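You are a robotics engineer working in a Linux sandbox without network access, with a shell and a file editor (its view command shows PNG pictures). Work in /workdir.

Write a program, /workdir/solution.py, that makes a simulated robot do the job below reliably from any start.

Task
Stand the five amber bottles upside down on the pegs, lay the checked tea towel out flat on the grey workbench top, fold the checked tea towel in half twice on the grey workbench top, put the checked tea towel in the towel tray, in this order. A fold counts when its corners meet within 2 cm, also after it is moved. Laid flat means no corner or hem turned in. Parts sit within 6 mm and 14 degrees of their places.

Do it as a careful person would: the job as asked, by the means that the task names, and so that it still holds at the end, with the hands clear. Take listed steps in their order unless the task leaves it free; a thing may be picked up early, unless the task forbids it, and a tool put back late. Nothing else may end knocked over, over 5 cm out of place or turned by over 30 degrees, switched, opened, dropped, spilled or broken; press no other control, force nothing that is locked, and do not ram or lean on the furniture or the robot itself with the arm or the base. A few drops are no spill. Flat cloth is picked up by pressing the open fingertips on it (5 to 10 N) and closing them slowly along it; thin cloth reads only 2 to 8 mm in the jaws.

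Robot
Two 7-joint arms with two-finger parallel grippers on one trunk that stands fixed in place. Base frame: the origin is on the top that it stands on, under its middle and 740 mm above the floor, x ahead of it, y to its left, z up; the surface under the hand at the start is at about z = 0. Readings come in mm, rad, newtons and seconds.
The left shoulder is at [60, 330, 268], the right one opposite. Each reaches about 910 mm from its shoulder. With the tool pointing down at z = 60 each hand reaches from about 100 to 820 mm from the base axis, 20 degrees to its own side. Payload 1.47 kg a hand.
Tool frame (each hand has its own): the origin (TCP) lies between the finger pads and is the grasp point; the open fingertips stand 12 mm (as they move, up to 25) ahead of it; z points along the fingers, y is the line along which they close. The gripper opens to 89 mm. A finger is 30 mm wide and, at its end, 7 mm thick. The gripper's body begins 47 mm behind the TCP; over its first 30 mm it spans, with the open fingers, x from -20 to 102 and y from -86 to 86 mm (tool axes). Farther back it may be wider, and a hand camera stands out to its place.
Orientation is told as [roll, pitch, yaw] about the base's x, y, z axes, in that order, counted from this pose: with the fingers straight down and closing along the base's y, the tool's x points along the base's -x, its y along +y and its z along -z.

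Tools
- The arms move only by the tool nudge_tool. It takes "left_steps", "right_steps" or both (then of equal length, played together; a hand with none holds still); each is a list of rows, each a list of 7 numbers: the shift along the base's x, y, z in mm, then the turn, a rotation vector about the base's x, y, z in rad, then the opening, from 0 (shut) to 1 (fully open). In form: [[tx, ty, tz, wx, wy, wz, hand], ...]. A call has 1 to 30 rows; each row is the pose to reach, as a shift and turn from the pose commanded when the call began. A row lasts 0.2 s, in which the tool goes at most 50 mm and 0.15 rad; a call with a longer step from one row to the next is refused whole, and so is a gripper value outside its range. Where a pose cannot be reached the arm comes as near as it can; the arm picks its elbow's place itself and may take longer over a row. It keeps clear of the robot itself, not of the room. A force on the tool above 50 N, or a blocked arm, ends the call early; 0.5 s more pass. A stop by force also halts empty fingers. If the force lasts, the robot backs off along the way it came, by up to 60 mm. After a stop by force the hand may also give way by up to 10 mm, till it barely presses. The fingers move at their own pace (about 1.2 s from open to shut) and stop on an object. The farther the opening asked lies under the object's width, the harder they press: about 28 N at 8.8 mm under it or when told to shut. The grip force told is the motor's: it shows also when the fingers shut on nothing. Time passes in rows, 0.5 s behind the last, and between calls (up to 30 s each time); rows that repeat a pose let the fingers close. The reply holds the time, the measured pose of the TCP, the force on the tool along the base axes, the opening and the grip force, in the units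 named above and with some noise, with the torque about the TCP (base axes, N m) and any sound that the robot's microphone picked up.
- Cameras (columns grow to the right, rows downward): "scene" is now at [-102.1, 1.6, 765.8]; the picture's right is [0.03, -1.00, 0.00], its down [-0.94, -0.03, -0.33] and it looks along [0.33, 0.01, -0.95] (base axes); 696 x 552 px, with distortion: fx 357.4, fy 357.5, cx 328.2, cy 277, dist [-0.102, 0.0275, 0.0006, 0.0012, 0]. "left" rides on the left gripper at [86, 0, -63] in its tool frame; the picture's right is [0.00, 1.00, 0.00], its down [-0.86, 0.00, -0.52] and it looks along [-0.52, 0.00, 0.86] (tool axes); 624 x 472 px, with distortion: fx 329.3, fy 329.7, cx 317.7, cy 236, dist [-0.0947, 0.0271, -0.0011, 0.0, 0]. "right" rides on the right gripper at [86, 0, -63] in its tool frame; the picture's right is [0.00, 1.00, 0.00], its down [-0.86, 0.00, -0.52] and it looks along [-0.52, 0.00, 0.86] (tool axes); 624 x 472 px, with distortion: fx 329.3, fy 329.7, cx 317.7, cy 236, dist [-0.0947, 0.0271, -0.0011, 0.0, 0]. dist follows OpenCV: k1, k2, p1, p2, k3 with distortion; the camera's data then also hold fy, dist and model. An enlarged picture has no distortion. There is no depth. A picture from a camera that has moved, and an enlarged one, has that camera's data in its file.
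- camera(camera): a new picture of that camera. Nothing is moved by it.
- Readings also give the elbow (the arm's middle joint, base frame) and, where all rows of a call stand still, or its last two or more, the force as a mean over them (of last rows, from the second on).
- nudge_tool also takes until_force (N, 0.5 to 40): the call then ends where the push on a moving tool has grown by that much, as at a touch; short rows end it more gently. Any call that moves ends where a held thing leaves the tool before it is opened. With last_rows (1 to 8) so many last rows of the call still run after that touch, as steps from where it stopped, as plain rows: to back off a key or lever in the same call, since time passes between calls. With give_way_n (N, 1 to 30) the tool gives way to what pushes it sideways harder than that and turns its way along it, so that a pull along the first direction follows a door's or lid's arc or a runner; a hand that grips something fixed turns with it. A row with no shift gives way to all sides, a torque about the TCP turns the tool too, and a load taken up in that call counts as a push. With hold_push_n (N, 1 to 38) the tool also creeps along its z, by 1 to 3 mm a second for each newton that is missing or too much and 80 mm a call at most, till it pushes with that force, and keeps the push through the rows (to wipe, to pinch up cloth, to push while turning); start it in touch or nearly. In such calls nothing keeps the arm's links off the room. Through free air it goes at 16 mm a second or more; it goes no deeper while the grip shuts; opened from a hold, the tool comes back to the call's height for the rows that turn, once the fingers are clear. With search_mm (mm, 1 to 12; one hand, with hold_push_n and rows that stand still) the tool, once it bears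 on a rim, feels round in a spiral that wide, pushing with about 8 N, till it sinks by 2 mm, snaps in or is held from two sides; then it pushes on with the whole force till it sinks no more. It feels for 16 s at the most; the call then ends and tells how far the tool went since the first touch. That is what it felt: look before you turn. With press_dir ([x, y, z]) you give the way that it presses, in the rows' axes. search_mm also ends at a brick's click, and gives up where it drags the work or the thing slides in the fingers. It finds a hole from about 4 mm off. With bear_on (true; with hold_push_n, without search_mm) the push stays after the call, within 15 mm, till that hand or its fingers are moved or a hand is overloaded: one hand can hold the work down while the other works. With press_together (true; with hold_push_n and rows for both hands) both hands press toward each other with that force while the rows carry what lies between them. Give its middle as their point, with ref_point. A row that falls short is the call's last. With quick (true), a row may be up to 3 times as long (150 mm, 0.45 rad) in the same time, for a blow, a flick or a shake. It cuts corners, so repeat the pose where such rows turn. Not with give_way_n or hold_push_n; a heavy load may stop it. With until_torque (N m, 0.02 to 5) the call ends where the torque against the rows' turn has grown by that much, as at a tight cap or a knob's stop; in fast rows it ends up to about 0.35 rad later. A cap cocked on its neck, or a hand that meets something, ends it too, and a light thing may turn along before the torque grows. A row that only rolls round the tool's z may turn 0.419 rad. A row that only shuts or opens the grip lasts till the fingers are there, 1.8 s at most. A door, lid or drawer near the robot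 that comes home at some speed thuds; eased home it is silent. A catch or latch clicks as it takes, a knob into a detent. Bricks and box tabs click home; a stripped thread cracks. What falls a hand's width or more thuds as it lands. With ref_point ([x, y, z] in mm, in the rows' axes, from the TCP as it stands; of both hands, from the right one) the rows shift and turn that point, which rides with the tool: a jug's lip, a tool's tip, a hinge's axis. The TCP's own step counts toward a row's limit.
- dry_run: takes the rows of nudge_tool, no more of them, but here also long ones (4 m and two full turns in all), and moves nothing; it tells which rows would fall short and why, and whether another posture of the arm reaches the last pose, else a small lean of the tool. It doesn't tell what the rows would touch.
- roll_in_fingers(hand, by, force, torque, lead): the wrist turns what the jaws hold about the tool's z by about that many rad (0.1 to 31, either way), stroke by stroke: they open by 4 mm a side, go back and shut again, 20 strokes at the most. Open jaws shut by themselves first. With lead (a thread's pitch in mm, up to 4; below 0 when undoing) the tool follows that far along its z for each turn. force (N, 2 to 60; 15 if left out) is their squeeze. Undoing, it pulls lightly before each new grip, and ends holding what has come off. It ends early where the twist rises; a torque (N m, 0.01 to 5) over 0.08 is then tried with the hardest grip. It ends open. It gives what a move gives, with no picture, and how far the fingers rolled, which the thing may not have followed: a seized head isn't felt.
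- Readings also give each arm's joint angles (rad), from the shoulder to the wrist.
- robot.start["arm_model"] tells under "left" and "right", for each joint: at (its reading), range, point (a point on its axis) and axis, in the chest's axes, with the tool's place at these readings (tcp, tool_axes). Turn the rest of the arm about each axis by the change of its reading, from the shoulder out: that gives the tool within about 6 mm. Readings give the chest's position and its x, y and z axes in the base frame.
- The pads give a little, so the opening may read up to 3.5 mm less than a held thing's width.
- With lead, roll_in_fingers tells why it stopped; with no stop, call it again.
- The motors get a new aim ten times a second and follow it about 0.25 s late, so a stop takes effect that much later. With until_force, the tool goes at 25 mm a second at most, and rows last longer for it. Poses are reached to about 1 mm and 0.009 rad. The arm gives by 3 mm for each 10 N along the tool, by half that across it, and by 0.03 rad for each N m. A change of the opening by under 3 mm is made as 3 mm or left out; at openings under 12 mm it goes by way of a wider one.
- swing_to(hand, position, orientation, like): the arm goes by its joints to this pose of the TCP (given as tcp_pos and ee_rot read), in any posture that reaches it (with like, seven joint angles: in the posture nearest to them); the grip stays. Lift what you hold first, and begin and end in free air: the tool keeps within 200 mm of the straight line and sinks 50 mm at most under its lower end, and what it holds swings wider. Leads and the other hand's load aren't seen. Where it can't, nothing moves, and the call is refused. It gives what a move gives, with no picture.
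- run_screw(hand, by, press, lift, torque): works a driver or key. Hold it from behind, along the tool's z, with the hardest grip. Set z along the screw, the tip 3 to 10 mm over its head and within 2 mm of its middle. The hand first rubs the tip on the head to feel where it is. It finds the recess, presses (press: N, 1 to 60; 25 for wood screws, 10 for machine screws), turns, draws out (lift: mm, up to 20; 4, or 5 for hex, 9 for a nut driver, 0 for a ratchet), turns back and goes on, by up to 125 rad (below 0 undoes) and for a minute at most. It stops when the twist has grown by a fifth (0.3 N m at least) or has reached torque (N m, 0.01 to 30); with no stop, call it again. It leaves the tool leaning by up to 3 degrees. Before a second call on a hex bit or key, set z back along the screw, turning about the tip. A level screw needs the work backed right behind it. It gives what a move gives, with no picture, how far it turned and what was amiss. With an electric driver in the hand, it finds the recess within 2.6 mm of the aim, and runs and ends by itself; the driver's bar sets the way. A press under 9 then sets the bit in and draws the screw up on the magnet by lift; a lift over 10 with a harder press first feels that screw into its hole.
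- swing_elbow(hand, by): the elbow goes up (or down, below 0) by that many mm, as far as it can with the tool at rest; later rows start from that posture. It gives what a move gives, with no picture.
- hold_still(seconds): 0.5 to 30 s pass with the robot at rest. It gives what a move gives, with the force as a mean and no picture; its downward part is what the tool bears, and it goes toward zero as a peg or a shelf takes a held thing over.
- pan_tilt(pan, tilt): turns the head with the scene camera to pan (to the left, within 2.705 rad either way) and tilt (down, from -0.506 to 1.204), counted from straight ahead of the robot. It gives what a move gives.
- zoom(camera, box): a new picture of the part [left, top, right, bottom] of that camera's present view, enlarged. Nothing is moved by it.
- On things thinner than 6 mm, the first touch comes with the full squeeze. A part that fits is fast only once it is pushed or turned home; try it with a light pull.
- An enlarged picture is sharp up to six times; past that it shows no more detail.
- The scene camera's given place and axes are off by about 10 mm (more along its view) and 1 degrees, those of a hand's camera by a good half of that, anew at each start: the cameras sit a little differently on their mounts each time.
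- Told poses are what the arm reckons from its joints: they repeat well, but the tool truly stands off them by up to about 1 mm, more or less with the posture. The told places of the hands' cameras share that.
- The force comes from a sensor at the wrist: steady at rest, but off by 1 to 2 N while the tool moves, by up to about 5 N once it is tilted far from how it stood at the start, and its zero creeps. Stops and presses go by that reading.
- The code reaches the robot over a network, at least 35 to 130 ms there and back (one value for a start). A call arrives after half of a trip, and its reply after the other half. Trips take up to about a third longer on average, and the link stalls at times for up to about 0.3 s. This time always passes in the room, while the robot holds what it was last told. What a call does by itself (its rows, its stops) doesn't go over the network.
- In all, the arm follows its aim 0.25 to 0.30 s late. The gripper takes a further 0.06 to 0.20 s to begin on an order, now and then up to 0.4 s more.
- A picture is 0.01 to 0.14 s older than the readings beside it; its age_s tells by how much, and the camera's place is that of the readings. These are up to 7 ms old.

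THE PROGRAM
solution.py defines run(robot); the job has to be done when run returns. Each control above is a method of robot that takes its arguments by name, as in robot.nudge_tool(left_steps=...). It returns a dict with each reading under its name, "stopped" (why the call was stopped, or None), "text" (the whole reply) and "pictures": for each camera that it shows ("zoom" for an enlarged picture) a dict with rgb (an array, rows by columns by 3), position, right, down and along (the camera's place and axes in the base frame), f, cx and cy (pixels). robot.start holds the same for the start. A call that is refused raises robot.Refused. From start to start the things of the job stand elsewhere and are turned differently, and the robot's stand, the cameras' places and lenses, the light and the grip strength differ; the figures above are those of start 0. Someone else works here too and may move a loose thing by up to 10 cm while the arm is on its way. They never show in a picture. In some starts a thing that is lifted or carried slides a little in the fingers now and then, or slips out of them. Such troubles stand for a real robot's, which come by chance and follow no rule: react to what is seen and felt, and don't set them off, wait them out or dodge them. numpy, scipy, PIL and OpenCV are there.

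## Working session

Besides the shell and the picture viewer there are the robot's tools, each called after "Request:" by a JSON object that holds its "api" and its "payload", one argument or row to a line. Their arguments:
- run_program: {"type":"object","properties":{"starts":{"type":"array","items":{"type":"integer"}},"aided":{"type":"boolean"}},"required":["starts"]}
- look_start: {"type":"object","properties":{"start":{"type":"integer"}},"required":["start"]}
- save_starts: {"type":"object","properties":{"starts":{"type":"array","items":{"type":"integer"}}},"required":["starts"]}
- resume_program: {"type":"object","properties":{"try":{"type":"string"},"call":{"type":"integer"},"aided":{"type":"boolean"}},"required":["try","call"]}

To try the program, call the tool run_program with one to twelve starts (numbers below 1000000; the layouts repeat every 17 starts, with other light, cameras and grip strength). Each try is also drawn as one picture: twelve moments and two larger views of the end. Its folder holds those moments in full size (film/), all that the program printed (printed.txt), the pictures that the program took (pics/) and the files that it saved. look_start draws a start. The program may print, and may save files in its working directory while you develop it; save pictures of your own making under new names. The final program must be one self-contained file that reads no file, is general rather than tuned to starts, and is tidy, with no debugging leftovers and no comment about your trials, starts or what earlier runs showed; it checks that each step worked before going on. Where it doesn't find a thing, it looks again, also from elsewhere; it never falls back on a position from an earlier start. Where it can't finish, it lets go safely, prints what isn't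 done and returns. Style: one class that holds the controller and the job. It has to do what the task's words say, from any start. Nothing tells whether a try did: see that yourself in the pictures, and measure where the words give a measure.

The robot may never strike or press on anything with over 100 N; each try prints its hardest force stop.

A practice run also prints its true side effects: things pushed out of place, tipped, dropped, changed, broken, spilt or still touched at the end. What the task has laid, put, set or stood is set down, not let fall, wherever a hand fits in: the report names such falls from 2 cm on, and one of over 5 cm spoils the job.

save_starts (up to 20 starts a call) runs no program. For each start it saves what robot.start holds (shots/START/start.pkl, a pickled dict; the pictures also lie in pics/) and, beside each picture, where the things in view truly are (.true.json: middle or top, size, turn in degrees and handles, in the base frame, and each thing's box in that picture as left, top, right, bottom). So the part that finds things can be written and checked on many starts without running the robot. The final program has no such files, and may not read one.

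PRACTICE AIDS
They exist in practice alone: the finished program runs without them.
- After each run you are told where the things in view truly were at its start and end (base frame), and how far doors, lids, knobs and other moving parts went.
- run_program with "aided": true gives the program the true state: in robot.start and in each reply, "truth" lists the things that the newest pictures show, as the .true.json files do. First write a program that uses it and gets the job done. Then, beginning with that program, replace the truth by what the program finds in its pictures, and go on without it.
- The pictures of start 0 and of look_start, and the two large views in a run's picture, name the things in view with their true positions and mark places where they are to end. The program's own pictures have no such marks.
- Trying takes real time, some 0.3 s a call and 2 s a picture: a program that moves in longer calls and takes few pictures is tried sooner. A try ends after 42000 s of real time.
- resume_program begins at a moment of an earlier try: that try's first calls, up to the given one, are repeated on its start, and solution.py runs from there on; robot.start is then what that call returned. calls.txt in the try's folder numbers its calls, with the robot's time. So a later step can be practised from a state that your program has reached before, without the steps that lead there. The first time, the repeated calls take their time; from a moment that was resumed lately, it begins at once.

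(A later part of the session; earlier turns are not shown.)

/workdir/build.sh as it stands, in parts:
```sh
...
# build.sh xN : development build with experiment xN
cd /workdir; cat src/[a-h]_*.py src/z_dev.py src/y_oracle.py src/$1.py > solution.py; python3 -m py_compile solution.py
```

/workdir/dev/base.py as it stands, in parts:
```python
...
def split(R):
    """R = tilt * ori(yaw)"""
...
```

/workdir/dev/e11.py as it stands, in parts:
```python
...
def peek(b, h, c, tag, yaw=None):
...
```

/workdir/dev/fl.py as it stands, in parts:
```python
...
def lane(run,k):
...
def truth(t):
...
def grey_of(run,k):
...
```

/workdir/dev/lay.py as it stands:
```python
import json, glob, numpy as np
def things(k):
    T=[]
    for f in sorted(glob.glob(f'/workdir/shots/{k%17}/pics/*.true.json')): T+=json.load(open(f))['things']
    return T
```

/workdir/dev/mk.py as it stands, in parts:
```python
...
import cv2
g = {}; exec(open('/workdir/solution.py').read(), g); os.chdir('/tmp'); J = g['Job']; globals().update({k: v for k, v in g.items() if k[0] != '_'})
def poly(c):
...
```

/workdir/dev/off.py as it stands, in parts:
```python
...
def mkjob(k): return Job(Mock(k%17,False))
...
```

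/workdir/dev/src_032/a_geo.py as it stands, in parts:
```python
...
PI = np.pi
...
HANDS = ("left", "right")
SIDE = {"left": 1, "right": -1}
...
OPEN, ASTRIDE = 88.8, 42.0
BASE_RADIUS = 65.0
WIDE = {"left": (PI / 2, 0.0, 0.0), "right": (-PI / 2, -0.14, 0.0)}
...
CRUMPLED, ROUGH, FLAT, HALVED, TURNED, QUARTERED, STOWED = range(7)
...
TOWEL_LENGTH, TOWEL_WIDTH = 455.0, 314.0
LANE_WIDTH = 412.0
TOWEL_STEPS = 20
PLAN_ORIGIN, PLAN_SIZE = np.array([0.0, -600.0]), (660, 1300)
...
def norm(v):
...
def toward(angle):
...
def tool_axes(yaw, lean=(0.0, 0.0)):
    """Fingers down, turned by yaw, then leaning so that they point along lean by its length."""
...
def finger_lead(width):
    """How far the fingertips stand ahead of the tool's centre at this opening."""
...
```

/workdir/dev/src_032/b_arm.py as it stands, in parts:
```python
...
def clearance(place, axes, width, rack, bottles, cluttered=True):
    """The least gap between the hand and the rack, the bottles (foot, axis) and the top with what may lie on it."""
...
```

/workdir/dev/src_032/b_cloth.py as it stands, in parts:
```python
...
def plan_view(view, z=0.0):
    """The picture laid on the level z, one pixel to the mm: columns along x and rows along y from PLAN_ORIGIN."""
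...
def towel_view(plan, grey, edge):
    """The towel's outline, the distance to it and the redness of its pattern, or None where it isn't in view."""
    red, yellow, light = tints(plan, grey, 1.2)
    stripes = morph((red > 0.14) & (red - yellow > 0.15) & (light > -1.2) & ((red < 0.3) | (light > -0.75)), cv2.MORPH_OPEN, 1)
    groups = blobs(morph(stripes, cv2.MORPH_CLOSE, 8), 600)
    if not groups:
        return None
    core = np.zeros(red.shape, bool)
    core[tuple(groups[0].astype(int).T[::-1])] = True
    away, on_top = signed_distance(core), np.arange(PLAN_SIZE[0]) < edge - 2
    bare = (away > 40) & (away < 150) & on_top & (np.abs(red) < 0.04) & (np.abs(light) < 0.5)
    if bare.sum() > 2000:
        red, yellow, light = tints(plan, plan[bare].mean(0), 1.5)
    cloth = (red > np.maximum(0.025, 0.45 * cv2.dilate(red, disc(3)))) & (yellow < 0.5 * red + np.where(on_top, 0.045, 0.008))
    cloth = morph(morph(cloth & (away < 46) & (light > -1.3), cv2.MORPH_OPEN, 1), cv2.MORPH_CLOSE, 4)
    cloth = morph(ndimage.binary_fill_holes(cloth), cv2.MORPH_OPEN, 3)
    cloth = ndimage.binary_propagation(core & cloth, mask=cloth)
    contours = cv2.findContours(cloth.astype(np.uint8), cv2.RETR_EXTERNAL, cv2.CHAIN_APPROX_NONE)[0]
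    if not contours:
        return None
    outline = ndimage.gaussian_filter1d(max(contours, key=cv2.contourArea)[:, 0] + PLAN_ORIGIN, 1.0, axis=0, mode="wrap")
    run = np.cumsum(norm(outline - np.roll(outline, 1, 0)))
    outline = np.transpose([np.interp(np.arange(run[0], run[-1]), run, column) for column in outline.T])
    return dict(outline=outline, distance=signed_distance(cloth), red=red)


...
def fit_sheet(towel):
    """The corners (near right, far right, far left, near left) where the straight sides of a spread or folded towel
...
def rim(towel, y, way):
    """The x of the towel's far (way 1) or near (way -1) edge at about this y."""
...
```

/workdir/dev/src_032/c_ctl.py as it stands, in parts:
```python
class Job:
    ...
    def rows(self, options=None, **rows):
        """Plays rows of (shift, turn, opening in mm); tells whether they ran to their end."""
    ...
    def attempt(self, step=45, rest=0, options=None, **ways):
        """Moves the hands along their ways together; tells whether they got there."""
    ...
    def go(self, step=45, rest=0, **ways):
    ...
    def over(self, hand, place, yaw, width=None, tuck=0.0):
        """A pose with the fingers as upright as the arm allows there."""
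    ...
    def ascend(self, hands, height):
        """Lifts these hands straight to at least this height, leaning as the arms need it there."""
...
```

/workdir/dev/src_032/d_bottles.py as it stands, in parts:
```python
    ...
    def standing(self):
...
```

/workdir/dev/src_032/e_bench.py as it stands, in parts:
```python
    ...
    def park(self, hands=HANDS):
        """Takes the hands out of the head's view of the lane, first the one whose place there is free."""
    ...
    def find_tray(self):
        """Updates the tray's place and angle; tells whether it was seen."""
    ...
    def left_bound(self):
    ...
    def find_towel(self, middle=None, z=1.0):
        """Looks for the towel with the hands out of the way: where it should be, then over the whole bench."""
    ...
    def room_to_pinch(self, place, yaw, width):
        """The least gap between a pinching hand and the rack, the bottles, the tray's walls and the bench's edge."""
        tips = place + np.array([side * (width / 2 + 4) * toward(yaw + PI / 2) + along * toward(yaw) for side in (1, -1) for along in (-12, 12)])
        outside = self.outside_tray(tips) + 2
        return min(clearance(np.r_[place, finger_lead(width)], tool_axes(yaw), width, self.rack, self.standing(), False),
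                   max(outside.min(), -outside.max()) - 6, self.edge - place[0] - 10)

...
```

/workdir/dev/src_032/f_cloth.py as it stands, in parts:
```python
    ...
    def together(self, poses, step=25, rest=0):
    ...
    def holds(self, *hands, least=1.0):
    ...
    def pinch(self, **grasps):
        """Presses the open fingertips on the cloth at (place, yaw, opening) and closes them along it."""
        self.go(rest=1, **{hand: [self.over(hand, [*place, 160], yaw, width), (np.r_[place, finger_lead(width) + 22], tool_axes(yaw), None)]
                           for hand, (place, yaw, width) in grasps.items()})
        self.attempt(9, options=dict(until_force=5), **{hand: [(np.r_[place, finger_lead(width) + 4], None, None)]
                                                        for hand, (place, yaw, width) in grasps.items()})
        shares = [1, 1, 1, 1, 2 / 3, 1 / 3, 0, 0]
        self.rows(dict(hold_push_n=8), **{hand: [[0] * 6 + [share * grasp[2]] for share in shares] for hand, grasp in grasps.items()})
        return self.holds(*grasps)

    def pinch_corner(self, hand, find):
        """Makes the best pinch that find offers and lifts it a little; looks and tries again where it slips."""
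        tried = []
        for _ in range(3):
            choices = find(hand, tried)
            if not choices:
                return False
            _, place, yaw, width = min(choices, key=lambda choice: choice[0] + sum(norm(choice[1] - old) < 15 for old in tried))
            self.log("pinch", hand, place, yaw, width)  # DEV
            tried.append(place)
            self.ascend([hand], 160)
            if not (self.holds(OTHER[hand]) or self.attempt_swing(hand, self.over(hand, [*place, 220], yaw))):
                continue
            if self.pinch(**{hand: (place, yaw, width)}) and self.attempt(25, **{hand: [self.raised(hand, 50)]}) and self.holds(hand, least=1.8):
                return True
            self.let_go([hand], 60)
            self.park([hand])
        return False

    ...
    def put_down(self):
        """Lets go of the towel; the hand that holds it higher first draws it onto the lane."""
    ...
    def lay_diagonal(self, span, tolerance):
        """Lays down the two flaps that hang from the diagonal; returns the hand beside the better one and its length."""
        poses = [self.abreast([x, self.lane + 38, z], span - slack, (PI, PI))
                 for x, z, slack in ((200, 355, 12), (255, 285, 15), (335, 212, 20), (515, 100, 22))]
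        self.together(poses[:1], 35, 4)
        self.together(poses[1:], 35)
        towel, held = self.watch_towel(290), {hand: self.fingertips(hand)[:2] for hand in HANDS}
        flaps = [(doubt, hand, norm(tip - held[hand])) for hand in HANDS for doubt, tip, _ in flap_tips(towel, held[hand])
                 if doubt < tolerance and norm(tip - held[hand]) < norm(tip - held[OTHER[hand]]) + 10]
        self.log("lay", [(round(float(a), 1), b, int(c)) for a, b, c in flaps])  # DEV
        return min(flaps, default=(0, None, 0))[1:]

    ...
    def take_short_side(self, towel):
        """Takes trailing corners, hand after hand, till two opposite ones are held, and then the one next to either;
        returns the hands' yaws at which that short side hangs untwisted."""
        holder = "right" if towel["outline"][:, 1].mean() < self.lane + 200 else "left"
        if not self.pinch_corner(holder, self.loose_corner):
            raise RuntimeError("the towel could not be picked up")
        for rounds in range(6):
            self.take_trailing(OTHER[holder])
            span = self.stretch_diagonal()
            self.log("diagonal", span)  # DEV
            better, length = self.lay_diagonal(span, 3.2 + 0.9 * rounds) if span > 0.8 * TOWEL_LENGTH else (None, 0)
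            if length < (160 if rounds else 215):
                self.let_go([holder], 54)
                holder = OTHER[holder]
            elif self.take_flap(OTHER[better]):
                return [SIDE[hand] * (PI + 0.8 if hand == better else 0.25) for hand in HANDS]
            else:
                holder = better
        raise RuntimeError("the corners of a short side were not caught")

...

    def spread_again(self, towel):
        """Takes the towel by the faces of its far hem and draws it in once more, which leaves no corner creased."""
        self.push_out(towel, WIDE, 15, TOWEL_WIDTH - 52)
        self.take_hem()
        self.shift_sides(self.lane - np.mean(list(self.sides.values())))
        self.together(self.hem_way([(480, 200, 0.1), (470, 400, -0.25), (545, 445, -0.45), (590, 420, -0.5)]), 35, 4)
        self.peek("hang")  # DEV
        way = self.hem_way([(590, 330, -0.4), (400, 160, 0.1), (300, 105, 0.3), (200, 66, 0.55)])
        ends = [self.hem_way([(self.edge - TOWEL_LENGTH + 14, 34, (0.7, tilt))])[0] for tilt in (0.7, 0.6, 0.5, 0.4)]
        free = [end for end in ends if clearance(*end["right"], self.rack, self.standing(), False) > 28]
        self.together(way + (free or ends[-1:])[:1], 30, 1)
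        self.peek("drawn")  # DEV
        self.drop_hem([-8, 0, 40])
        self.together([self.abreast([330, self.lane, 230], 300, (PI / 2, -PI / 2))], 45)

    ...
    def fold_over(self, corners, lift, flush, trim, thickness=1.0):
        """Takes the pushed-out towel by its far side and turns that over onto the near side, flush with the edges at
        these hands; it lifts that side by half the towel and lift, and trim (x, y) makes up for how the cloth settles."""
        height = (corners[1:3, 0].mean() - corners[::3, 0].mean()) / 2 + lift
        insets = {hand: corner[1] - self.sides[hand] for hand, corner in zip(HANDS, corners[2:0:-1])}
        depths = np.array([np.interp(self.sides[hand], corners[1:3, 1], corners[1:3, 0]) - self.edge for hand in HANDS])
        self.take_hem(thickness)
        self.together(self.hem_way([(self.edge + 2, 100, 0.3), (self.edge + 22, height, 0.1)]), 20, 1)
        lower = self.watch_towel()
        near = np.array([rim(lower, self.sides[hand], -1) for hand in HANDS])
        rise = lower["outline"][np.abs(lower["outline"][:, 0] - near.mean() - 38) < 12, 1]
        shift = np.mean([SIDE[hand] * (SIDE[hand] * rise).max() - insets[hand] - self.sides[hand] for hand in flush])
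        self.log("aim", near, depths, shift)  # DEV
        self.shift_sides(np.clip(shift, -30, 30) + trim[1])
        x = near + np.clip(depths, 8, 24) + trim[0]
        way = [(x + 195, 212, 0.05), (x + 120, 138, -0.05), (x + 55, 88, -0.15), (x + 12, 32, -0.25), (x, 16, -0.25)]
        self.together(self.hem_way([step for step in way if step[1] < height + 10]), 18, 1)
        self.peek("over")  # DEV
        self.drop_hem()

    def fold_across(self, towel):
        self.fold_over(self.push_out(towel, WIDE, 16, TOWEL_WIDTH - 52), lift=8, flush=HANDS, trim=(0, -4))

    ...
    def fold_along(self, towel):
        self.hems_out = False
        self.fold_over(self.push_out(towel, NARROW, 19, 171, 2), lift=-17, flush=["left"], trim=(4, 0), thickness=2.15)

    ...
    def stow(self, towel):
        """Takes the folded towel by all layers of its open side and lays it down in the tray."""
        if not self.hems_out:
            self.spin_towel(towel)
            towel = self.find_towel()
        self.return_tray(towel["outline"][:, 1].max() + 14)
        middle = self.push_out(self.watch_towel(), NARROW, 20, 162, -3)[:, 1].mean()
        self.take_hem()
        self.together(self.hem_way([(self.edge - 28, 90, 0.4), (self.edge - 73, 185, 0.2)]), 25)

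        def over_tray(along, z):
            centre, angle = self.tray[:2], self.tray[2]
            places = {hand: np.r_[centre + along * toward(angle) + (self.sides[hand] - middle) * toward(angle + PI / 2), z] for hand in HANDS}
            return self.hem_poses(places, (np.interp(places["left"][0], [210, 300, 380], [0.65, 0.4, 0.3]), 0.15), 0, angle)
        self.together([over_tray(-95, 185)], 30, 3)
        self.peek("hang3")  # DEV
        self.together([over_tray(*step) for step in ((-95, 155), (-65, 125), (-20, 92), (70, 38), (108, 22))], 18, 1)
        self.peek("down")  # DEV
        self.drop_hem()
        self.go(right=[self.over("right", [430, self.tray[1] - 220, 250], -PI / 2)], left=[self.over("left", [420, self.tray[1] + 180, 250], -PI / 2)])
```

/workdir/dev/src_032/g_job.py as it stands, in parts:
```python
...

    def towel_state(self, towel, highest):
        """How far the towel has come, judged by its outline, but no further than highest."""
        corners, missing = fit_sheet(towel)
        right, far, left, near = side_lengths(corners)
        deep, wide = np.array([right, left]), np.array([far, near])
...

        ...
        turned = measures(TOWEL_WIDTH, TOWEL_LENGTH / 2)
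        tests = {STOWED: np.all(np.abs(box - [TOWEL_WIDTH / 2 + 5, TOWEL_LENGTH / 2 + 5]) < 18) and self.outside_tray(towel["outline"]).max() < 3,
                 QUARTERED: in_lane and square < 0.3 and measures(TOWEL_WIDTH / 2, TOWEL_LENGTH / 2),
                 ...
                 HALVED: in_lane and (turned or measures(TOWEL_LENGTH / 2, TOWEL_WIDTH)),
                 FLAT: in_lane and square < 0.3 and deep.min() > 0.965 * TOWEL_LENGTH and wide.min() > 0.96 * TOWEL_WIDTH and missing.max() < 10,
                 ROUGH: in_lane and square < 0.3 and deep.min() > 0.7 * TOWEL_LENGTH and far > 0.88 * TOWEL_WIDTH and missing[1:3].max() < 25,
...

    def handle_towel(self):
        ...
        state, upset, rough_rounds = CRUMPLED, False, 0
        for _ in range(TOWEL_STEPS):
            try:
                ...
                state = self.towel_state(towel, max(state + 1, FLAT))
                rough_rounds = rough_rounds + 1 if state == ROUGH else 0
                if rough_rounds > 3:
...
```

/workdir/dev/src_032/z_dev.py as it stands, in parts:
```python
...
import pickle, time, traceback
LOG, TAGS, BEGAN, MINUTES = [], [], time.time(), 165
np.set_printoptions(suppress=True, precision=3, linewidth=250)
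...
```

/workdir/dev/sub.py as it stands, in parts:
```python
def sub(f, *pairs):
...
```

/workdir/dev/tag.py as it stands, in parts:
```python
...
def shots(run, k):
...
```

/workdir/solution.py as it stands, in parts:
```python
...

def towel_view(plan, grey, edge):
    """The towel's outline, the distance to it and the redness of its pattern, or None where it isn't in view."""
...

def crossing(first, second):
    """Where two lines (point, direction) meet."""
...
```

View /tmp/a.png

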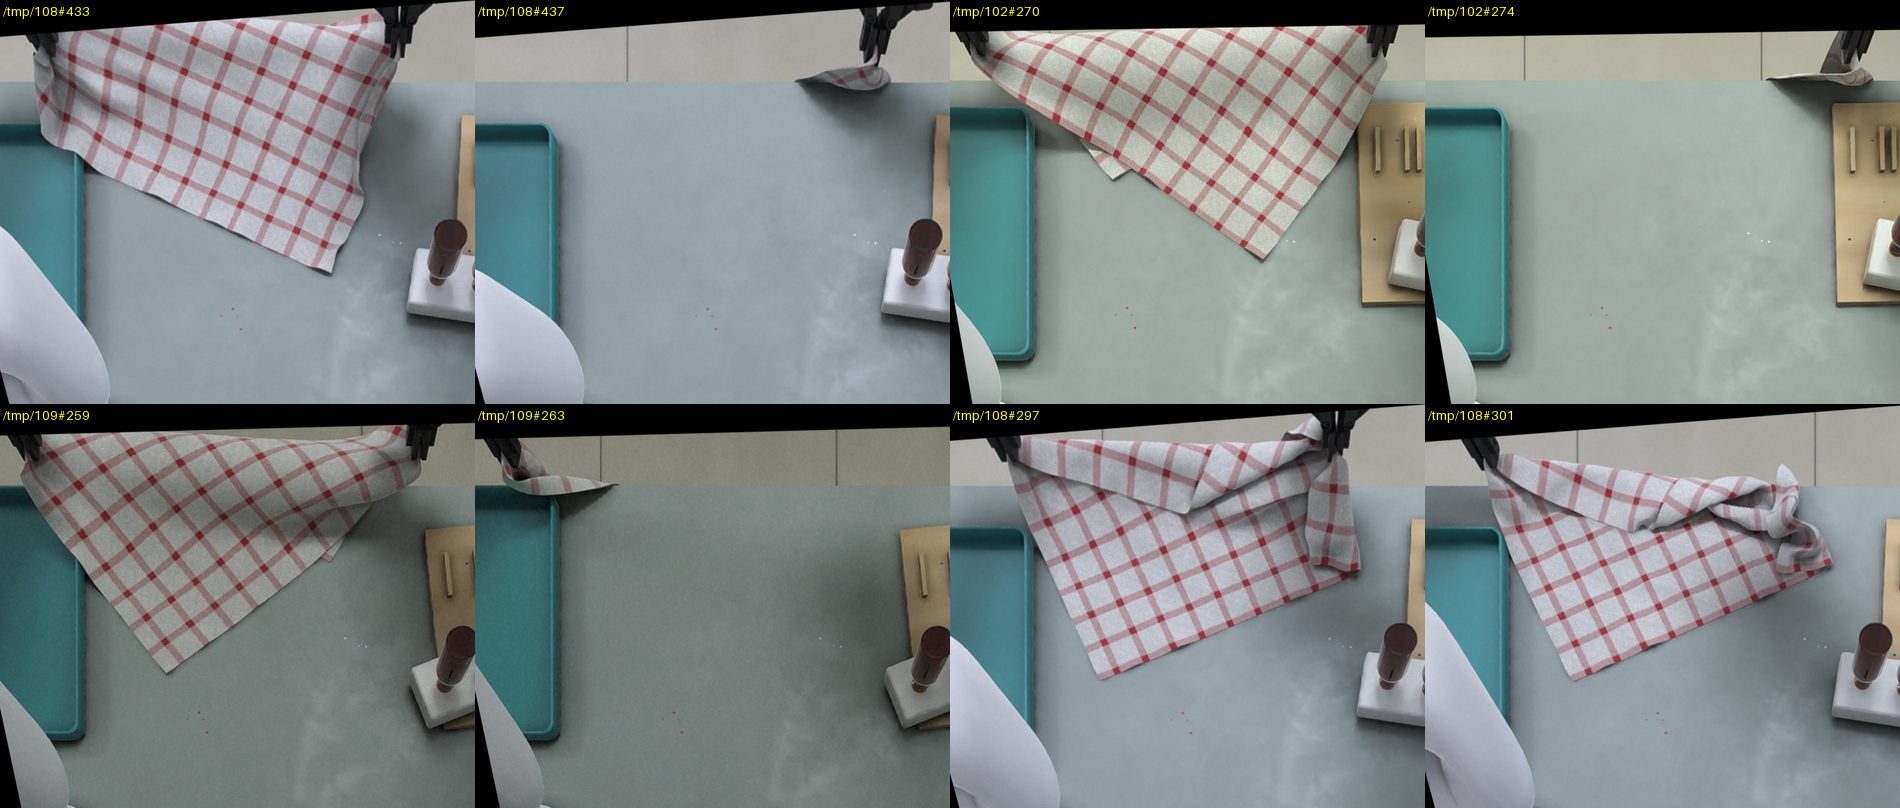

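```bash
cd /workdir; cat > /tmp/e.py <<'E'
exec(open('/workdir/dev/sub.py').read())
sub('f_cloth.py',
"((200, 355, 12), (255, 285, 15), (335, 212, 20), (515, 100, 22))", "((198, 352, 12), (230, 283, 15), (305, 210, 20), (484, 100, 22))",
('''        self.go(rest=1, **{hand: [self.over(hand, [*place, 160], yaw, width)''', '''        self.attempt(9, options'''),
'''        if not self.attempt(rest=1, **{hand: [self.over(hand, [*place, 160], yaw, width), (np.r_[place, finger_lead(width) + 22], tool_axes(yaw), None)]
                                       for hand, (place, yaw, width) in grasps.items()}):
            return False
''',
'''    def spread_again(self, towel):''',
'''    def smooth_corners(self, towel):
        """Strokes the two far corners outward with the fingertips and presses them, which lays a curled one down."""
        def stroke(inside, z):
            places = {hand: np.clip(corner - inside * toward(SIDE[hand] * PI / 4), *bounds) for hand, corner in zip(HANDS, corners[2:0:-1])}
            return {hand: (np.r_[place, finger_lead(16) + z], tool_axes(PI), 16) for hand, place in places.items()}

        corners = fit_sheet(towel)[0]
        bounds = [0, self.right_bound + 20], [self.edge - 8, self.left_bound() - 24]
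        if corners[2, 1] - corners[1, 1] < TOWEL_WIDTH - 20:
            corners[1:3, 1] = corners[1:3, 1].mean() + np.array([-0.5, 0.5]) * (TOWEL_WIDTH - 20)
        self.together([stroke(83, 150), stroke(83, 16)], 35, 1)
        self.attempt(7, options=dict(until_force=6), **{hand: [stroke(inside, 4)[hand] for inside in (83, 22)] for hand in HANDS})
        self.rows(dict(hold_push_n=7), **{hand: [[0, 0, 0, 0, 0, 0, 16]] * 3 for hand in HANDS})
        self.peek("stroked")  # DEV
        self.ascend(HANDS, 205)

    def spread_again(self, towel):''',
"trim=(0, -4)", "trim=(0, -3)")
sub('e_bench.py', "self.edge - place[0] - 10)", "self.edge - place[0] - 10, norm(place) - TRUNK_ROOM)",
"the tray's walls and the bench's edge.", "the tray's walls, the bench's edge and the trunk.")
sub('a_geo.py', "BASE_RADIUS = 65.0", "BASE_RADIUS, TRUNK_ROOM = 65.0, 125.0", "TOWEL_STEPS = 20", "TOWEL_SECONDS = 2800")
sub('b_cloth.py', "np.where(on_top, 0.045, 0.008)", "np.where(on_top, 0.045, -0.005)")
sub('g_job.py',
"np.all(np.abs(box - [TOWEL_WIDTH / 2 + 5, TOWEL_LENGTH / 2 + 5]) < 18)", "np.all(np.abs(box - [TOWEL_WIDTH / 2 - 7, TOWEL_LENGTH / 2 - 7]) < 30)",
"missing.max() < 10,", "missing.max() < 8,",
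('''        for _ in range(TOWEL_STEPS):''', '''                rough_rounds = rough'''),
'''        give_up = self.now["time"] + TOWEL_SECONDS
        while self.now["time"] < give_up:
            try:
                if upset:
                    upset = False
                    self.put_down()
                self.park()
                towel = self.find_towel(self.tray[1], 7.0) if state == QUARTERED and self.find_tray() else self.find_towel()
                state = self.towel_state(towel, max(state + 1, FLAT))
                if state in (ROUGH, FLAT):
                    self.smooth_corners(towel)
                    towel = self.find_towel()
                    state = self.towel_state(towel, FLAT)
''')
E
python3 /tmp/e.py; grep -n "pinch(" src/*.py
```

```text
src/e_bench.py:135:    def room_to_pinch(self, place, yaw, width):
src/e_bench.py:148:                room = min(self.room_to_pinch(place, yaw, width), self.reach_margin(hand, np.r_[place, 25], tool_axes(yaw)) + 12,
src/f_cloth.py:16:    def pinch(self, **grasps):
src/f_cloth.py:40:            if self.pinch(**{hand: (place, yaw, width)}) and self.attempt(25, **{hand: [self.raised(hand, 50)]}) and self.holds(hand, least=1.8):
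```

```bash
cd /workdir; cat > /tmp/e.py <<'E'
exec(open('/workdir/dev/sub.py').read())
sub('f_cloth.py',
('''    def pinch(self, **grasps):''', '''    def pinch_corner'''),
'''    def pinch(self, hand, place, yaw, width):
        """Presses the open fingertips on the cloth at this place and closes them along it."""
        lead = finger_lead(width)
        if not self.attempt(rest=1, **{hand: [self.over(hand, [*place, 160], yaw, width), (np.r_[place, lead + 22], tool_axes(yaw), None)]}):
            return False
        self.attempt(9, options=dict(until_force=5), **{hand: [(np.r_[place, lead + 4], None, None)]})
        self.rows(dict(hold_push_n=8), **{hand: [[0] * 6 + [share * width] for share in (1, 1, 1, 1, 2 / 3, 1 / 3, 0, 0)]})
        return self.holds(hand)

''',
"self.pinch(**{hand: (place, yaw, width)})", "self.pinch(hand, place, yaw, width)",
('''        def stroke(inside, z):''', '''    def spread_again'''),
'''        def stroke(*way):
            return {hand: [(np.r_[np.clip(corner - inside * toward(SIDE[hand] * PI / 4), *bounds), finger_lead(16) + z], tool_axes(PI), 16)
                           for inside, z in way] for hand, corner in zip(HANDS, corners[2:0:-1])}

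        corners = fit_sheet(towel)[0]
        corners[1:3, 1] += np.array([-0.5, 0.5]) * max(0, TOWEL_WIDTH - 20 - corners[2, 1] + corners[1, 1])
        bounds = [0, self.right_bound + 20], [self.edge - 8, self.left_bound() - 24]
        room = min(clearance(*pose, self.rack, self.standing(), False) for pose in stroke((83, 4), (22, 4))["right"])
        if room > 6 and self.attempt(35, 1, **stroke((83, 190), (83, 16))):
            self.attempt(7, options=dict(until_force=6), **stroke((83, 4), (22, 4)))
            self.rows(dict(hold_push_n=7), **{hand: [[0, 0, 0, 0, 0, 0, 16]] * 3 for hand in HANDS})
            self.peek("stroked")  # DEV
        self.ascend(HANDS, 205)

''',
'''        for rounds in range(6):
            self.take_trailing''', '''        for rounds in range(6):
            if self.late():
                break
            self.take_trailing''')
sub('a_geo.py', "TOWEL_SECONDS = 2800", "TOWEL_STEPS, TIME_LIMIT = 40, 3000")
sub('g_job.py',
'''        give_up = self.now["time"] + TOWEL_SECONDS
        while self.now["time"] < give_up:
            try:''', '''        for _ in range(TOWEL_STEPS):
            if self.late():
                break
            try:''',
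'''    def towel_state(self''', '''    def late(self):
        return self.now["time"] > TIME_LIMIT

    def towel_state(self''')
E
python3 /tmp/e.py; ./build.sh x4; time python3 dev/mk.py q 0 1 2 3 7 10 | grep -v "^   pinch\|move tray\|bench"
```

```text
== 0
calls 158 time 368
== 1
calls 158 time 373
== 2
119 fold_along fold_over {'CLEAR right': 7} l[349, 196, 42] r[347, 2, 44]
120 fold_along drop_hem {'CLEAR right': 6} l[340, 203, 86] r[337, -15, 84]
calls 158 time 372
== 3
calls 150 time 355
== 7
calls 158 time 371
== 10
calls 158 time 371
real	0m59.283s
user	0m59.934s
sys	0m0.982s
```

```bash
cd /workdir; (python3 dev/mk.py v 9 | grep -i "smooth\|lay_diag" | cut -c1-200 | head -24); (FLAP=left TIPX=265 python3 dev/mk.py q 4 6 12 13 15 16 | grep -v "move tray\|bench" | cut -c1-150 | grep -v "pinch left .* 54$\|pinch right .* 70$") & (TIPX=265 python3 dev/mk.py q 4 5 8 11 14 15 | grep -v "move tray\|bench" | cut -c1-150| grep -v "pinch left .* 54$\|pinch right .* 70$") > /tmp/b.txt; wait; echo; cat /tmp/b.txt
```

```text
24 spread lay_diagonal {} l[198, 284, 352][-0.09, -0.53, 0.17, 2.2, 0.13, 2.19, 0.06] r[198, -145, 352][0.57, -0.63, 0.08, 2.22, 0.25, 1.82, 0.66]
25 spread lay_diagonal {} l[484, 279, 100][-0.15, 0.06, 0.27, 2.38, -0.03, 0.71, 0.14] r[484, -140, 100][0.38, 0.17, 0.04, 2.24, -0.01, 0.74, 0.43]
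40 spread smooth_corners {} l[471, 148, 41][0.11, 0.28, 0.3, 2.32, -0.15, 0.56, 0.53] r[471, -40, 41][0.37, 0.41, 0.25, 2.11, -0.16, 0.64, 0.73]
41 spread smooth_corners {} l[514, 191, 29][0.04, 0.37, 0.25, 2.22, -0.17, 0.57, 0.42] r[514, -83, 29][0.28, 0.47, 0.22, 2.05, -0.17, 0.64, 0.62]
42 spread smooth_corners {} l[514, 191, 29][0.04, 0.37, 0.25, 2.22, -0.17, 0.57, 0.42] r[514, -83, 29][0.28, 0.47, 0.22, 2.05, -0.17, 0.64, 0.62]
66 spread_again smooth_corners {} l[476, 130, 41][0.14, 0.31, 0.3, 2.27, -0.16, 0.58, 0.57] r[476, -67, 41][0.33, 0.38, 0.23, 2.15, -0.15, 0.62, 0.67]
67 spread_again smooth_corners {} l[519, 173, 29][0.07, 0.39, 0.26, 2.18, -0.18, 0.59, 0.46] r[519, -110, 29][0.25, 0.45, 0.2, 2.08, -0.15, 0.62, 0.55]
68 spread_again smooth_corners {} l[519, 173, 29][0.07, 0.39, 0.26, 2.18, -0.18, 0.59, 0.46] r[519, -110, 29][0.25, 0.45, 0.2, 2.08, -0.15, 0.62, 0.55]
== 4
20 spread pinch {'CLEAR right': 9} r[287, 2, 23]
21 spread pinch {'CLEAR right': 9} r[287, 2, 23]
   pinch right [301.86 170.8 ] -0.09 46
70 spread_again drop_hem {'BASE left': 7} l[103, 247, 93] r[97, -22, 94]
71 spread_again ascend {'BASE left': 7} l[103, 247, 180] r[97, -22, 180]
calls 158 time 374
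== 6
   pinch right [301.86 170.8 ] -0.09 46
71 spread_again drop_hem {'BASE left': 7} l[103, 247, 93] r[101, -22, 91]
72 spread_again ascend {'BASE left': 7} l[103, 247, 180] r[101, -22, 180]
calls 167 time 391
== 12
   pinch right [301.86 123.31] -0.09 46
calls 158 time 369
== 13
   pinch right [301.86 136.43] -0.09 46
calls 142 time 341
== 15
   pinch right [301.86 170.8 ] -0.09 46
70 spread_again drop_hem {'BASE left': 7} l[103, 247, 93] r[101, -22, 91]
71 spread_again ascend {'BASE left': 7} l[103, 247, 180] r[101, -22, 180]
92 fold_across fold_over {'CLEAR right': 6} l[304, 244, 41] r[298, -25, 38]
93 fold_across drop_hem {'CLEAR right': 6} l[304, 244, 86] r[287, -18, 81]
120 fold_along drop_hem {'CLEAR right': 8} l[341, 209, 86] r[337, -8, 84]
calls 158 time 372
== 16
   pinch right [301.86 149.07] -0.09 46
calls 158 time 375

== 4
20 spread pinch {'CLEAR right': 9} r[287, 2, 23]
21 spread pinch {'CLEAR right': 9} r[287, 2, 23]
   pinch left [301.86 127.2 ] 0.09 46
43 spread spread {'CLEAR right': 8} l[150, 202, 50] r[150, -22, 50]
70 spread_again drop_hem {'BASE left': 7} l[103, 247, 93] r[97, -22, 94]
71 spread_again ascend {'BASE left': 7} l[103, 247, 180] r[97, -22, 180]
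calls 158 time 374
== 5
   pinch left [301.86  74.54] 0.09 46
calls 158 time 371
== 8
   pinch left [301.86 -43.62] 0.09 46
calls 150 time 354
== 11
   pinch left [301.86  -2.57] 0.09 46
calls 159 time 373
== 14
   pinch left [301.86 -18.82] 0.09 46
calls 158 time 368
== 15
   pinch left [301.86 127.2 ] 0.09 46
43 spread spread {'CLEAR right': 9} l[150, 206, 50] r[150, -18, 50]
69 spread_again drop_hem {'BASE left': 7} l[103, 247, 93] r[101, -22, 91]
70 spread_again ascend {'BASE left': 7} l[103, 247, 180] r[101, -22, 180]
91 fold_across fold_over {'CLEAR right': 6} l[304, 244, 41] r[298, -25, 38]
92 fold_across drop_hem {'CLEAR right': 6} l[304, 244, 86] r[287, -18, 81]
119 fold_along drop_hem {'CLEAR right': 8} l[341, 209, 86] r[337, -8, 84]
calls 157 time 370
```

```bash
cd /workdir; cat > /tmp/band.py <<'E'
import sys; sys.argv=['x']
exec(open('/workdir/dev/fl.py').read().split('\nif __name__')[0])
import glob
for run in ('030','031','032'):
  for d in sorted(glob.glob(f'/workdir/runs/{run}_start*')):
    k=int(d.split('start')[1])
    try: e,y=lane(run,k)
    except Exception: continue
    L=open(d+'/log.txt').read().split('\n'); T=None; st=None
    for i,l in enumerate(L):
        if l.startswith('   STATE'): st=l.split()[1]
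        if l.startswith('   aim') and st=='2':
            n=[int(x.split()[0][1:]) for x in L[i-3:i] if 'see_towel' in x][-1]
            T=T or shots(run,k); g=grey_of(run,k); t=[t for t in T if t['n']==n][0]; tw=towel_view(plan_view(mk(mkjob(k),t),1),g,e); o=tw['outline']
            near=np.mean([rim(tw,y+s*131,-1) for s in (1,-1)]); out=[]
            for a,b in ((26,50),(26,80),(50,80),(80,110)):
                r=o[(o[:,0]>near+a)&(o[:,0]<near+b),1]; out.append('%6.1f(%3.0f)'%((r.max()+r.min())/2-y,r.max()-r.min()))
            c=truth(t); tr=''
            if c is not None: c=c[np.argsort(c[:,0])[:2]]; tr='true %.1f (%.0f)'%(c[:,1].mean()-y,np.ptp(c[:,1]))
            nxt=[x for x in L[i:] if x.startswith('   state')][:1]; nt=[x for x in L[i+1:] if x.startswith('   T ')][:1]
            print(k,*out,tr,nxt[0].split(']] ')[1] if nxt else '',nt[0][5:-18] if nt else '')
E
python3 /tmp/band.py
```

```text
68   -3.5(315)   -3.5(315)   -3.5(315)   -2.6(315) true -4.5 (313) [229.2, 320.4, 232.5, 315.3] [0.9, -0.5, 1.1, 1.1] [[258, -123, 1], [264, -124, 4], [265, 192, 2], [259, 190, 1]]
69   -7.5(315)   -7.5(315)   -7.5(315)   -6.9(316) true -8.5 (311) [226.1, 323.2, 234.0, 317.4] [0.5, -0.1, 1.9, 2.8] [[261, -203, 1], [259, -204, 2], [268, 110, 7], [268, 109, 1]]
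70  -11.4(319)  -11.2(319)  -10.9(318)  -11.2(317) true -13.7 (314) [231.3, 321.4, 236.2, 317.5] [4.7, 1.3, -0.2, 11.0] [[261, -63, 12], [267, -65, 1], [265, 248, 3], [258, 240, 1]
72    6.0(312)    6.0(312)    6.0(312)    4.5(311) true 3.0 (306) [226.9, 317.9, 228.7, 319.5] [1.2, 0.9, -1.4, 7.7] [[261, -43, 1], [256, -40, 1], [258, 267, 1], [262, 272, 7]
73   -5.5(317)   -5.5(317)   -5.0(316)   -5.5(317) true -2.5 (313) [231.3, 321.0, 230.4, 321.0] [6.3, -0.0, 0.7, -0.7] [[258, 208, 1], [264, 201, 3], [263, -113, 7], [258, -106, 1]]
75    6.7(317)    6.7(317)    6.4(316)    5.9(317) true 9.4 (314) [230.2, 321.0, 227.4, 318.0] [2.7, 0.2, -0.3, -0.6] [[255, 235, 2], [257, 233, 5], [268, -83, 6], [264, -81, 2]]
76    0.5(315)    0.5(315)    0.5(315)    1.0(316) true -0.5 (313) [232.0, 320.1, 230.6, 317.6] [2.9, 0.1, 0.9, 1.9] [[258, -215, 7], [265, -218, 6], [262, 98, 3], [260, 98, 1]]
77   -4.2(316)   -3.7(317)   -3.7(317)   -4.0(316) true -2.5 (309) [233.3, 320.8, 226.0, 317.8] [8.2, -0.3, 0.7, -0.8] [[271, -130, 17], [258, -127, 11], [255, 185, 1], [257, 182, 3]]
82    1.5(315)    1.6(315)    1.6(315)    1.5(317) true 0.0 (312) [230.9, 321.0, 230.7, 318.5] [1.6, 0.1, -0.0, 2.3] [[253, -189, 1], [261, -190, 2], [268, 126, 3], [257, 124, 1]]
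83  -16.8(355)  -16.9(356)  -16.9(356)    3.5(313) true 3.5 (311) [231.9, 320.7, 232.3, 317.8] [0.5, 1.4, -0.6, 3.9] [[251, -41, 1], [260, -43, 2], [273, 273, 8], [264, 270, 1]]
100  -28.0(364)  -28.0(364)  -28.0(362)   -6.0(316)  [224.8, 321.1, 228.4, 316.7] [3.6, 0.6, 0.1, 2.3] 
85    5.5(317)    5.5(317)    5.5(317)    5.2(316)  [229.1, 321.2, 229.2, 318.1] [0.3, 0.4, -0.1, 10.9] 
86   -4.6(315)   -4.2(316)   -4.2(316)   -4.1(316)  [232.9, 320.4, 228.4, 318.2] [1.2, 2.9, -0.2, 2.0] 
87  -10.2(316)  -10.2(316)  -10.2(316)   -9.8(315)  [228.7, 319.7, 225.4, 318.9] [0.7, 1.6, -0.8, 0.9] 
89   11.9(304)   10.5(307)   10.5(307)    9.5(309)  [227.2, 316.7, 227.2, 312.7] [6.6, 1.5, -0.6, 8.3] 
90   -4.5(317)   -4.5(317)   -5.0(316)   -4.8(316)  [227.2, 321.3, 226.6, 318.5] [3.3, 0.3, -0.6, 4.4] 
93   -3.3(317)   -3.5(317)   -4.0(316)   -4.0(318)  [227.5, 320.2, 232.5, 319.6] [0.7, 1.1, 0.3, 4.9] 
93   -4.0(310)   -3.0(312)   -3.0(312)   -3.0(312)  [223.9, 321.7, 228.6, 318.0] [0.4, 0.9, 1.5, 5.8] 
96    8.5(313)    8.0(314)    7.8(314)    7.0(314)  [225.5, 318.9, 228.5, 318.4] [0.8, 0.2, -0.2, 6.2] 
99   10.0(314)   10.0(314)   10.0(314)   10.0(314)  [229.5, 319.5, 227.6, 317.5] [3.1, -1.4, 0.9, 2.0] 
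102    1.0(314)    1.0(316)    1.0(316)    2.0(316)  [230.7, 320.4, 233.2, 320.5] [3.0, 2.3, 3.4, 2.9] 
103   -0.9(317)   -1.1(317)   -1.1(317)   -0.6(318)  [231.9, 321.8, 236.7, 321.4] [0.9, 0.7, 2.2, 5.1] 
105    1.7(317)    2.1(317)    2.4(317)    2.0(316)  [229.0, 316.8, 237.4, 321.9] [1.9, 1.3, 0.9, 4.5] 
106   -1.0(314)   -1.0(314)   -0.7(313)   -0.5(315)  [232.2, 321.4, 225.4, 321.1] [4.9, 0.5, -1.8, 5.9] 
109    6.8(316)    6.8(316)    6.8(316)    6.3(315)  [230.8, 321.0, 228.1, 319.5] [4.0, 0.5, -0.2, 1.2] 
109   -0.6(317)   -0.7(317)   -1.2(316)   -1.2(316)  [231.3, 319.8, 226.9, 328.3] [10.3, 0.6, -1.5, 3.8] 
110   -4.5(307)   -3.3(309)   -3.3(309)    0.3(314)  [228.8, 325.2, 236.9, 329.4] [13.4, 4.4, 3.3, 11.0] 
111   -7.5(317)   -7.0(318)   -7.0(318)   -7.0(318)  [225.7, 319.3, 225.6, 321.0] [0.1, 1.3, 0.0, 0.8] 
112  -12.0(314)  -12.0(314)  -11.5(313)  -10.5(315)  [227.2, 319.5, 229.2, 320.3] [5.2, 0.7, 0.9, 0.1] 
114   -0.9(316)   -0.5(317)   -0.5(317)    0.0(316)  [224.9, 321.8, 235.7, 319.9] [1.3, 0.2, 1.6, 8.1] 
115    2.1(315)    2.1(315)    2.1(315)    2.1(315)  [232.0, 320.1, 230.9, 319.2] [0.6, 2.5, -1.7, 1.3] 
```

```bash
cd /workdir; cat > /tmp/reg.py <<'E'
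import sys; sys.argv=['x']
exec(open('/workdir/dev/fl.py').read().split('\nif __name__')[0])
import glob,inspect
src=open('/workdir/solution.py').read(); a=src.index('def towel_view'); b=src.index('def crossing')
exec(src[a:b].replace('def towel_view','def old_view').replace('-0.005','0.008'))
for run in ('030','032'):
  for d in sorted(glob.glob(f'/workdir/runs/{run}_start*')):
    k=int(d.split('start')[1])
    try: e,y=lane(run,k)
    except Exception: continue
    L=open(d+'/log.txt').read().split('\n'); ns=[int(x.split()[0][1:]) for i,l in enumerate(L) if l.startswith('   push') for x in L[i-2:i] if 'see_towel' in x]
    if not ns: continue
    T=shots(run,k); g=grey_of(run,k); j=mkjob(k); D=[]; TR=[]
    for n in ns[:7]:
        t=[t for t in T if t['n']==n][0]; p=plan_view(mk(j,t),1); r=[]
        for f in (old_view,towel_view):
            tw=f(p,g,e); c=fit_sheet(tw)[0]; m=c[1:3,1].mean(); r.append([rim(tw,m-80,1),rim(tw,m+80,1),*c[1:3,0]])
        D.append(np.subtract(*r[::-1]))
    print(k,np.mean(D,0).round(1),np.min(D,0).round(1),np.max(D,0).round(1))
E
python3 /tmp/reg.py
```

```text
68 [-1.  -1.3 -1.3 -1. ] [-1.1 -1.8 -1.7 -1.2] [-1.  -1.  -1.  -0.7]
69 [-1.1 -1.5 -1.3 -1. ] [-1.4 -2.  -1.6 -1.3] [-0.9 -1.  -1.  -0.8]
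70 [-0.7 -0.8 -1.1 -1.1] [-0.9 -1.  -1.8 -1.3] [-0.6 -0.4 -0.6 -0.8]
72 [-1.3 -1.4 -1.6 -0.7] [-1.9 -1.8 -2.6 -1. ] [-0.9 -1.  -1.1  0.2]
73 [-1.  -0.8 -1.  -1.9] [-1.1 -1.  -1.8 -4.1] [-0.9 -0.5 -0.2 -0.4]
75 [-0.8 -0.8 -1.  -1.1] [-1.1 -1.  -1.3 -1.6] [-0.3 -0.2 -0.5 -0.9]
76 [-1.4 -1.1 -1.1 -1.5] [-1.9 -1.3 -1.3 -3. ] [-1.  -1.  -0.8 -0.6]
77 [-1.1 -1.  -1.  -2.3] [-1.4 -1.2 -2.1 -6.1] [-0.7 -0.9 -0.2 -0.3]
82 [-1.4 -1.6 -1.1 -1.5] [-2.8 -2.1 -1.2 -1.7] [-0.6 -1.  -1.  -1.2]
83 [-1.1 -1.2 -1.1 -4.6] [ -1.6  -1.9  -2.3 -15.2] [-1.  -0.8  0.1 -0.9]
102 [-0.6 -0.7 -0.7 -1.2] [-1.  -1.  -1.1 -1.7] [-0.1 -0.1 -0.3 -0.5]
103 [-0.8 -0.7 -0.9 -0.9] [-1.1 -1.  -1.2 -1.3] [-0.  -0.5 -0.3  0.3]
105 [-1.3 -1.  -0.9 -2.5] [-1.8 -1.  -1.9 -7.1] [-0.9 -1.   0.8 -0.7]
106 [-1.2 -0.5 -1.1 -1.5] [-2.2 -1.  -1.4 -2.9] [-0.6 -0.  -1.  -1. ]
108 [-0.9 -0.9 -0.8 -1.7] [-1.  -0.9 -1.1 -2.4] [-0.9 -0.9 -0.5 -1. ]
109 [-0.8 -1.2 -0.7 -3.5] [ -1.   -2.1  -1.6 -11.7] [-0.4 -0.1  1.1 -1.1]
110 [-0.7 -0.9 -1.  -0.8] [-1.  -1.8 -1.  -1. ] [-0.3 -0.5 -0.9 -0.8]
111 [-1.2 -1.4 -0.9 -2.1] [-1.8 -3.4 -1.2 -7. ] [-1.  -1.   0.3 -1.1]
112 [-0.9 -0.6 -0.6 -1.6] [-1.  -0.9 -0.8 -2.9] [-0.5 -0.1 -0.4 -1. ]
114 [-0.8 -1.  -1.3 -1.2] [-1.4 -1.  -2.6 -1.4] [-0.  -0.9 -0.4 -0.9]
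115 [-0.8 -0.9 -1.1 -0.8] [-1.  -1.  -1.9 -0.9] [-0.4 -0.7 -0.6 -0.7]
118 [-0.8 -0.9 -0.8 -1. ] [-1.1 -1.5 -1.1 -1.6] [-0.2 -0.1 -0.3 -0.5]
```

```bash
cd /workdir; cat > /tmp/e.py <<'E'
exec(open('/workdir/dev/sub.py').read())
sub('f_cloth.py',
"near.mean() - 38) < 12, 1]", "near.mean() - (height - 64) / 2) < 12, 1]",
"WIDE, 15, TOWEL", "WIDE, 14, TOWEL", "WIDE, 16, TOWEL", "WIDE, 15, TOWEL", "trim=(0, -3)", "trim=(1, -3)",
"NARROW, 19, 171", "NARROW, 18, 171", "trim=(4, 0)", "trim=(5, 0)", "NARROW, 20, 162", "NARROW, 19, 162")
sub('z_dev.py', "time.time(), 165", "time.time(), 90")
E
python3 /tmp/e.py; ./build.sh x4; python3 dev/mk.py q 0 7 | grep -v "^   pinch\|move tray\|bench"; cp -r src dev/src_033
```

```text
== 0
calls 158 time 367
== 7
calls 158 time 371
```

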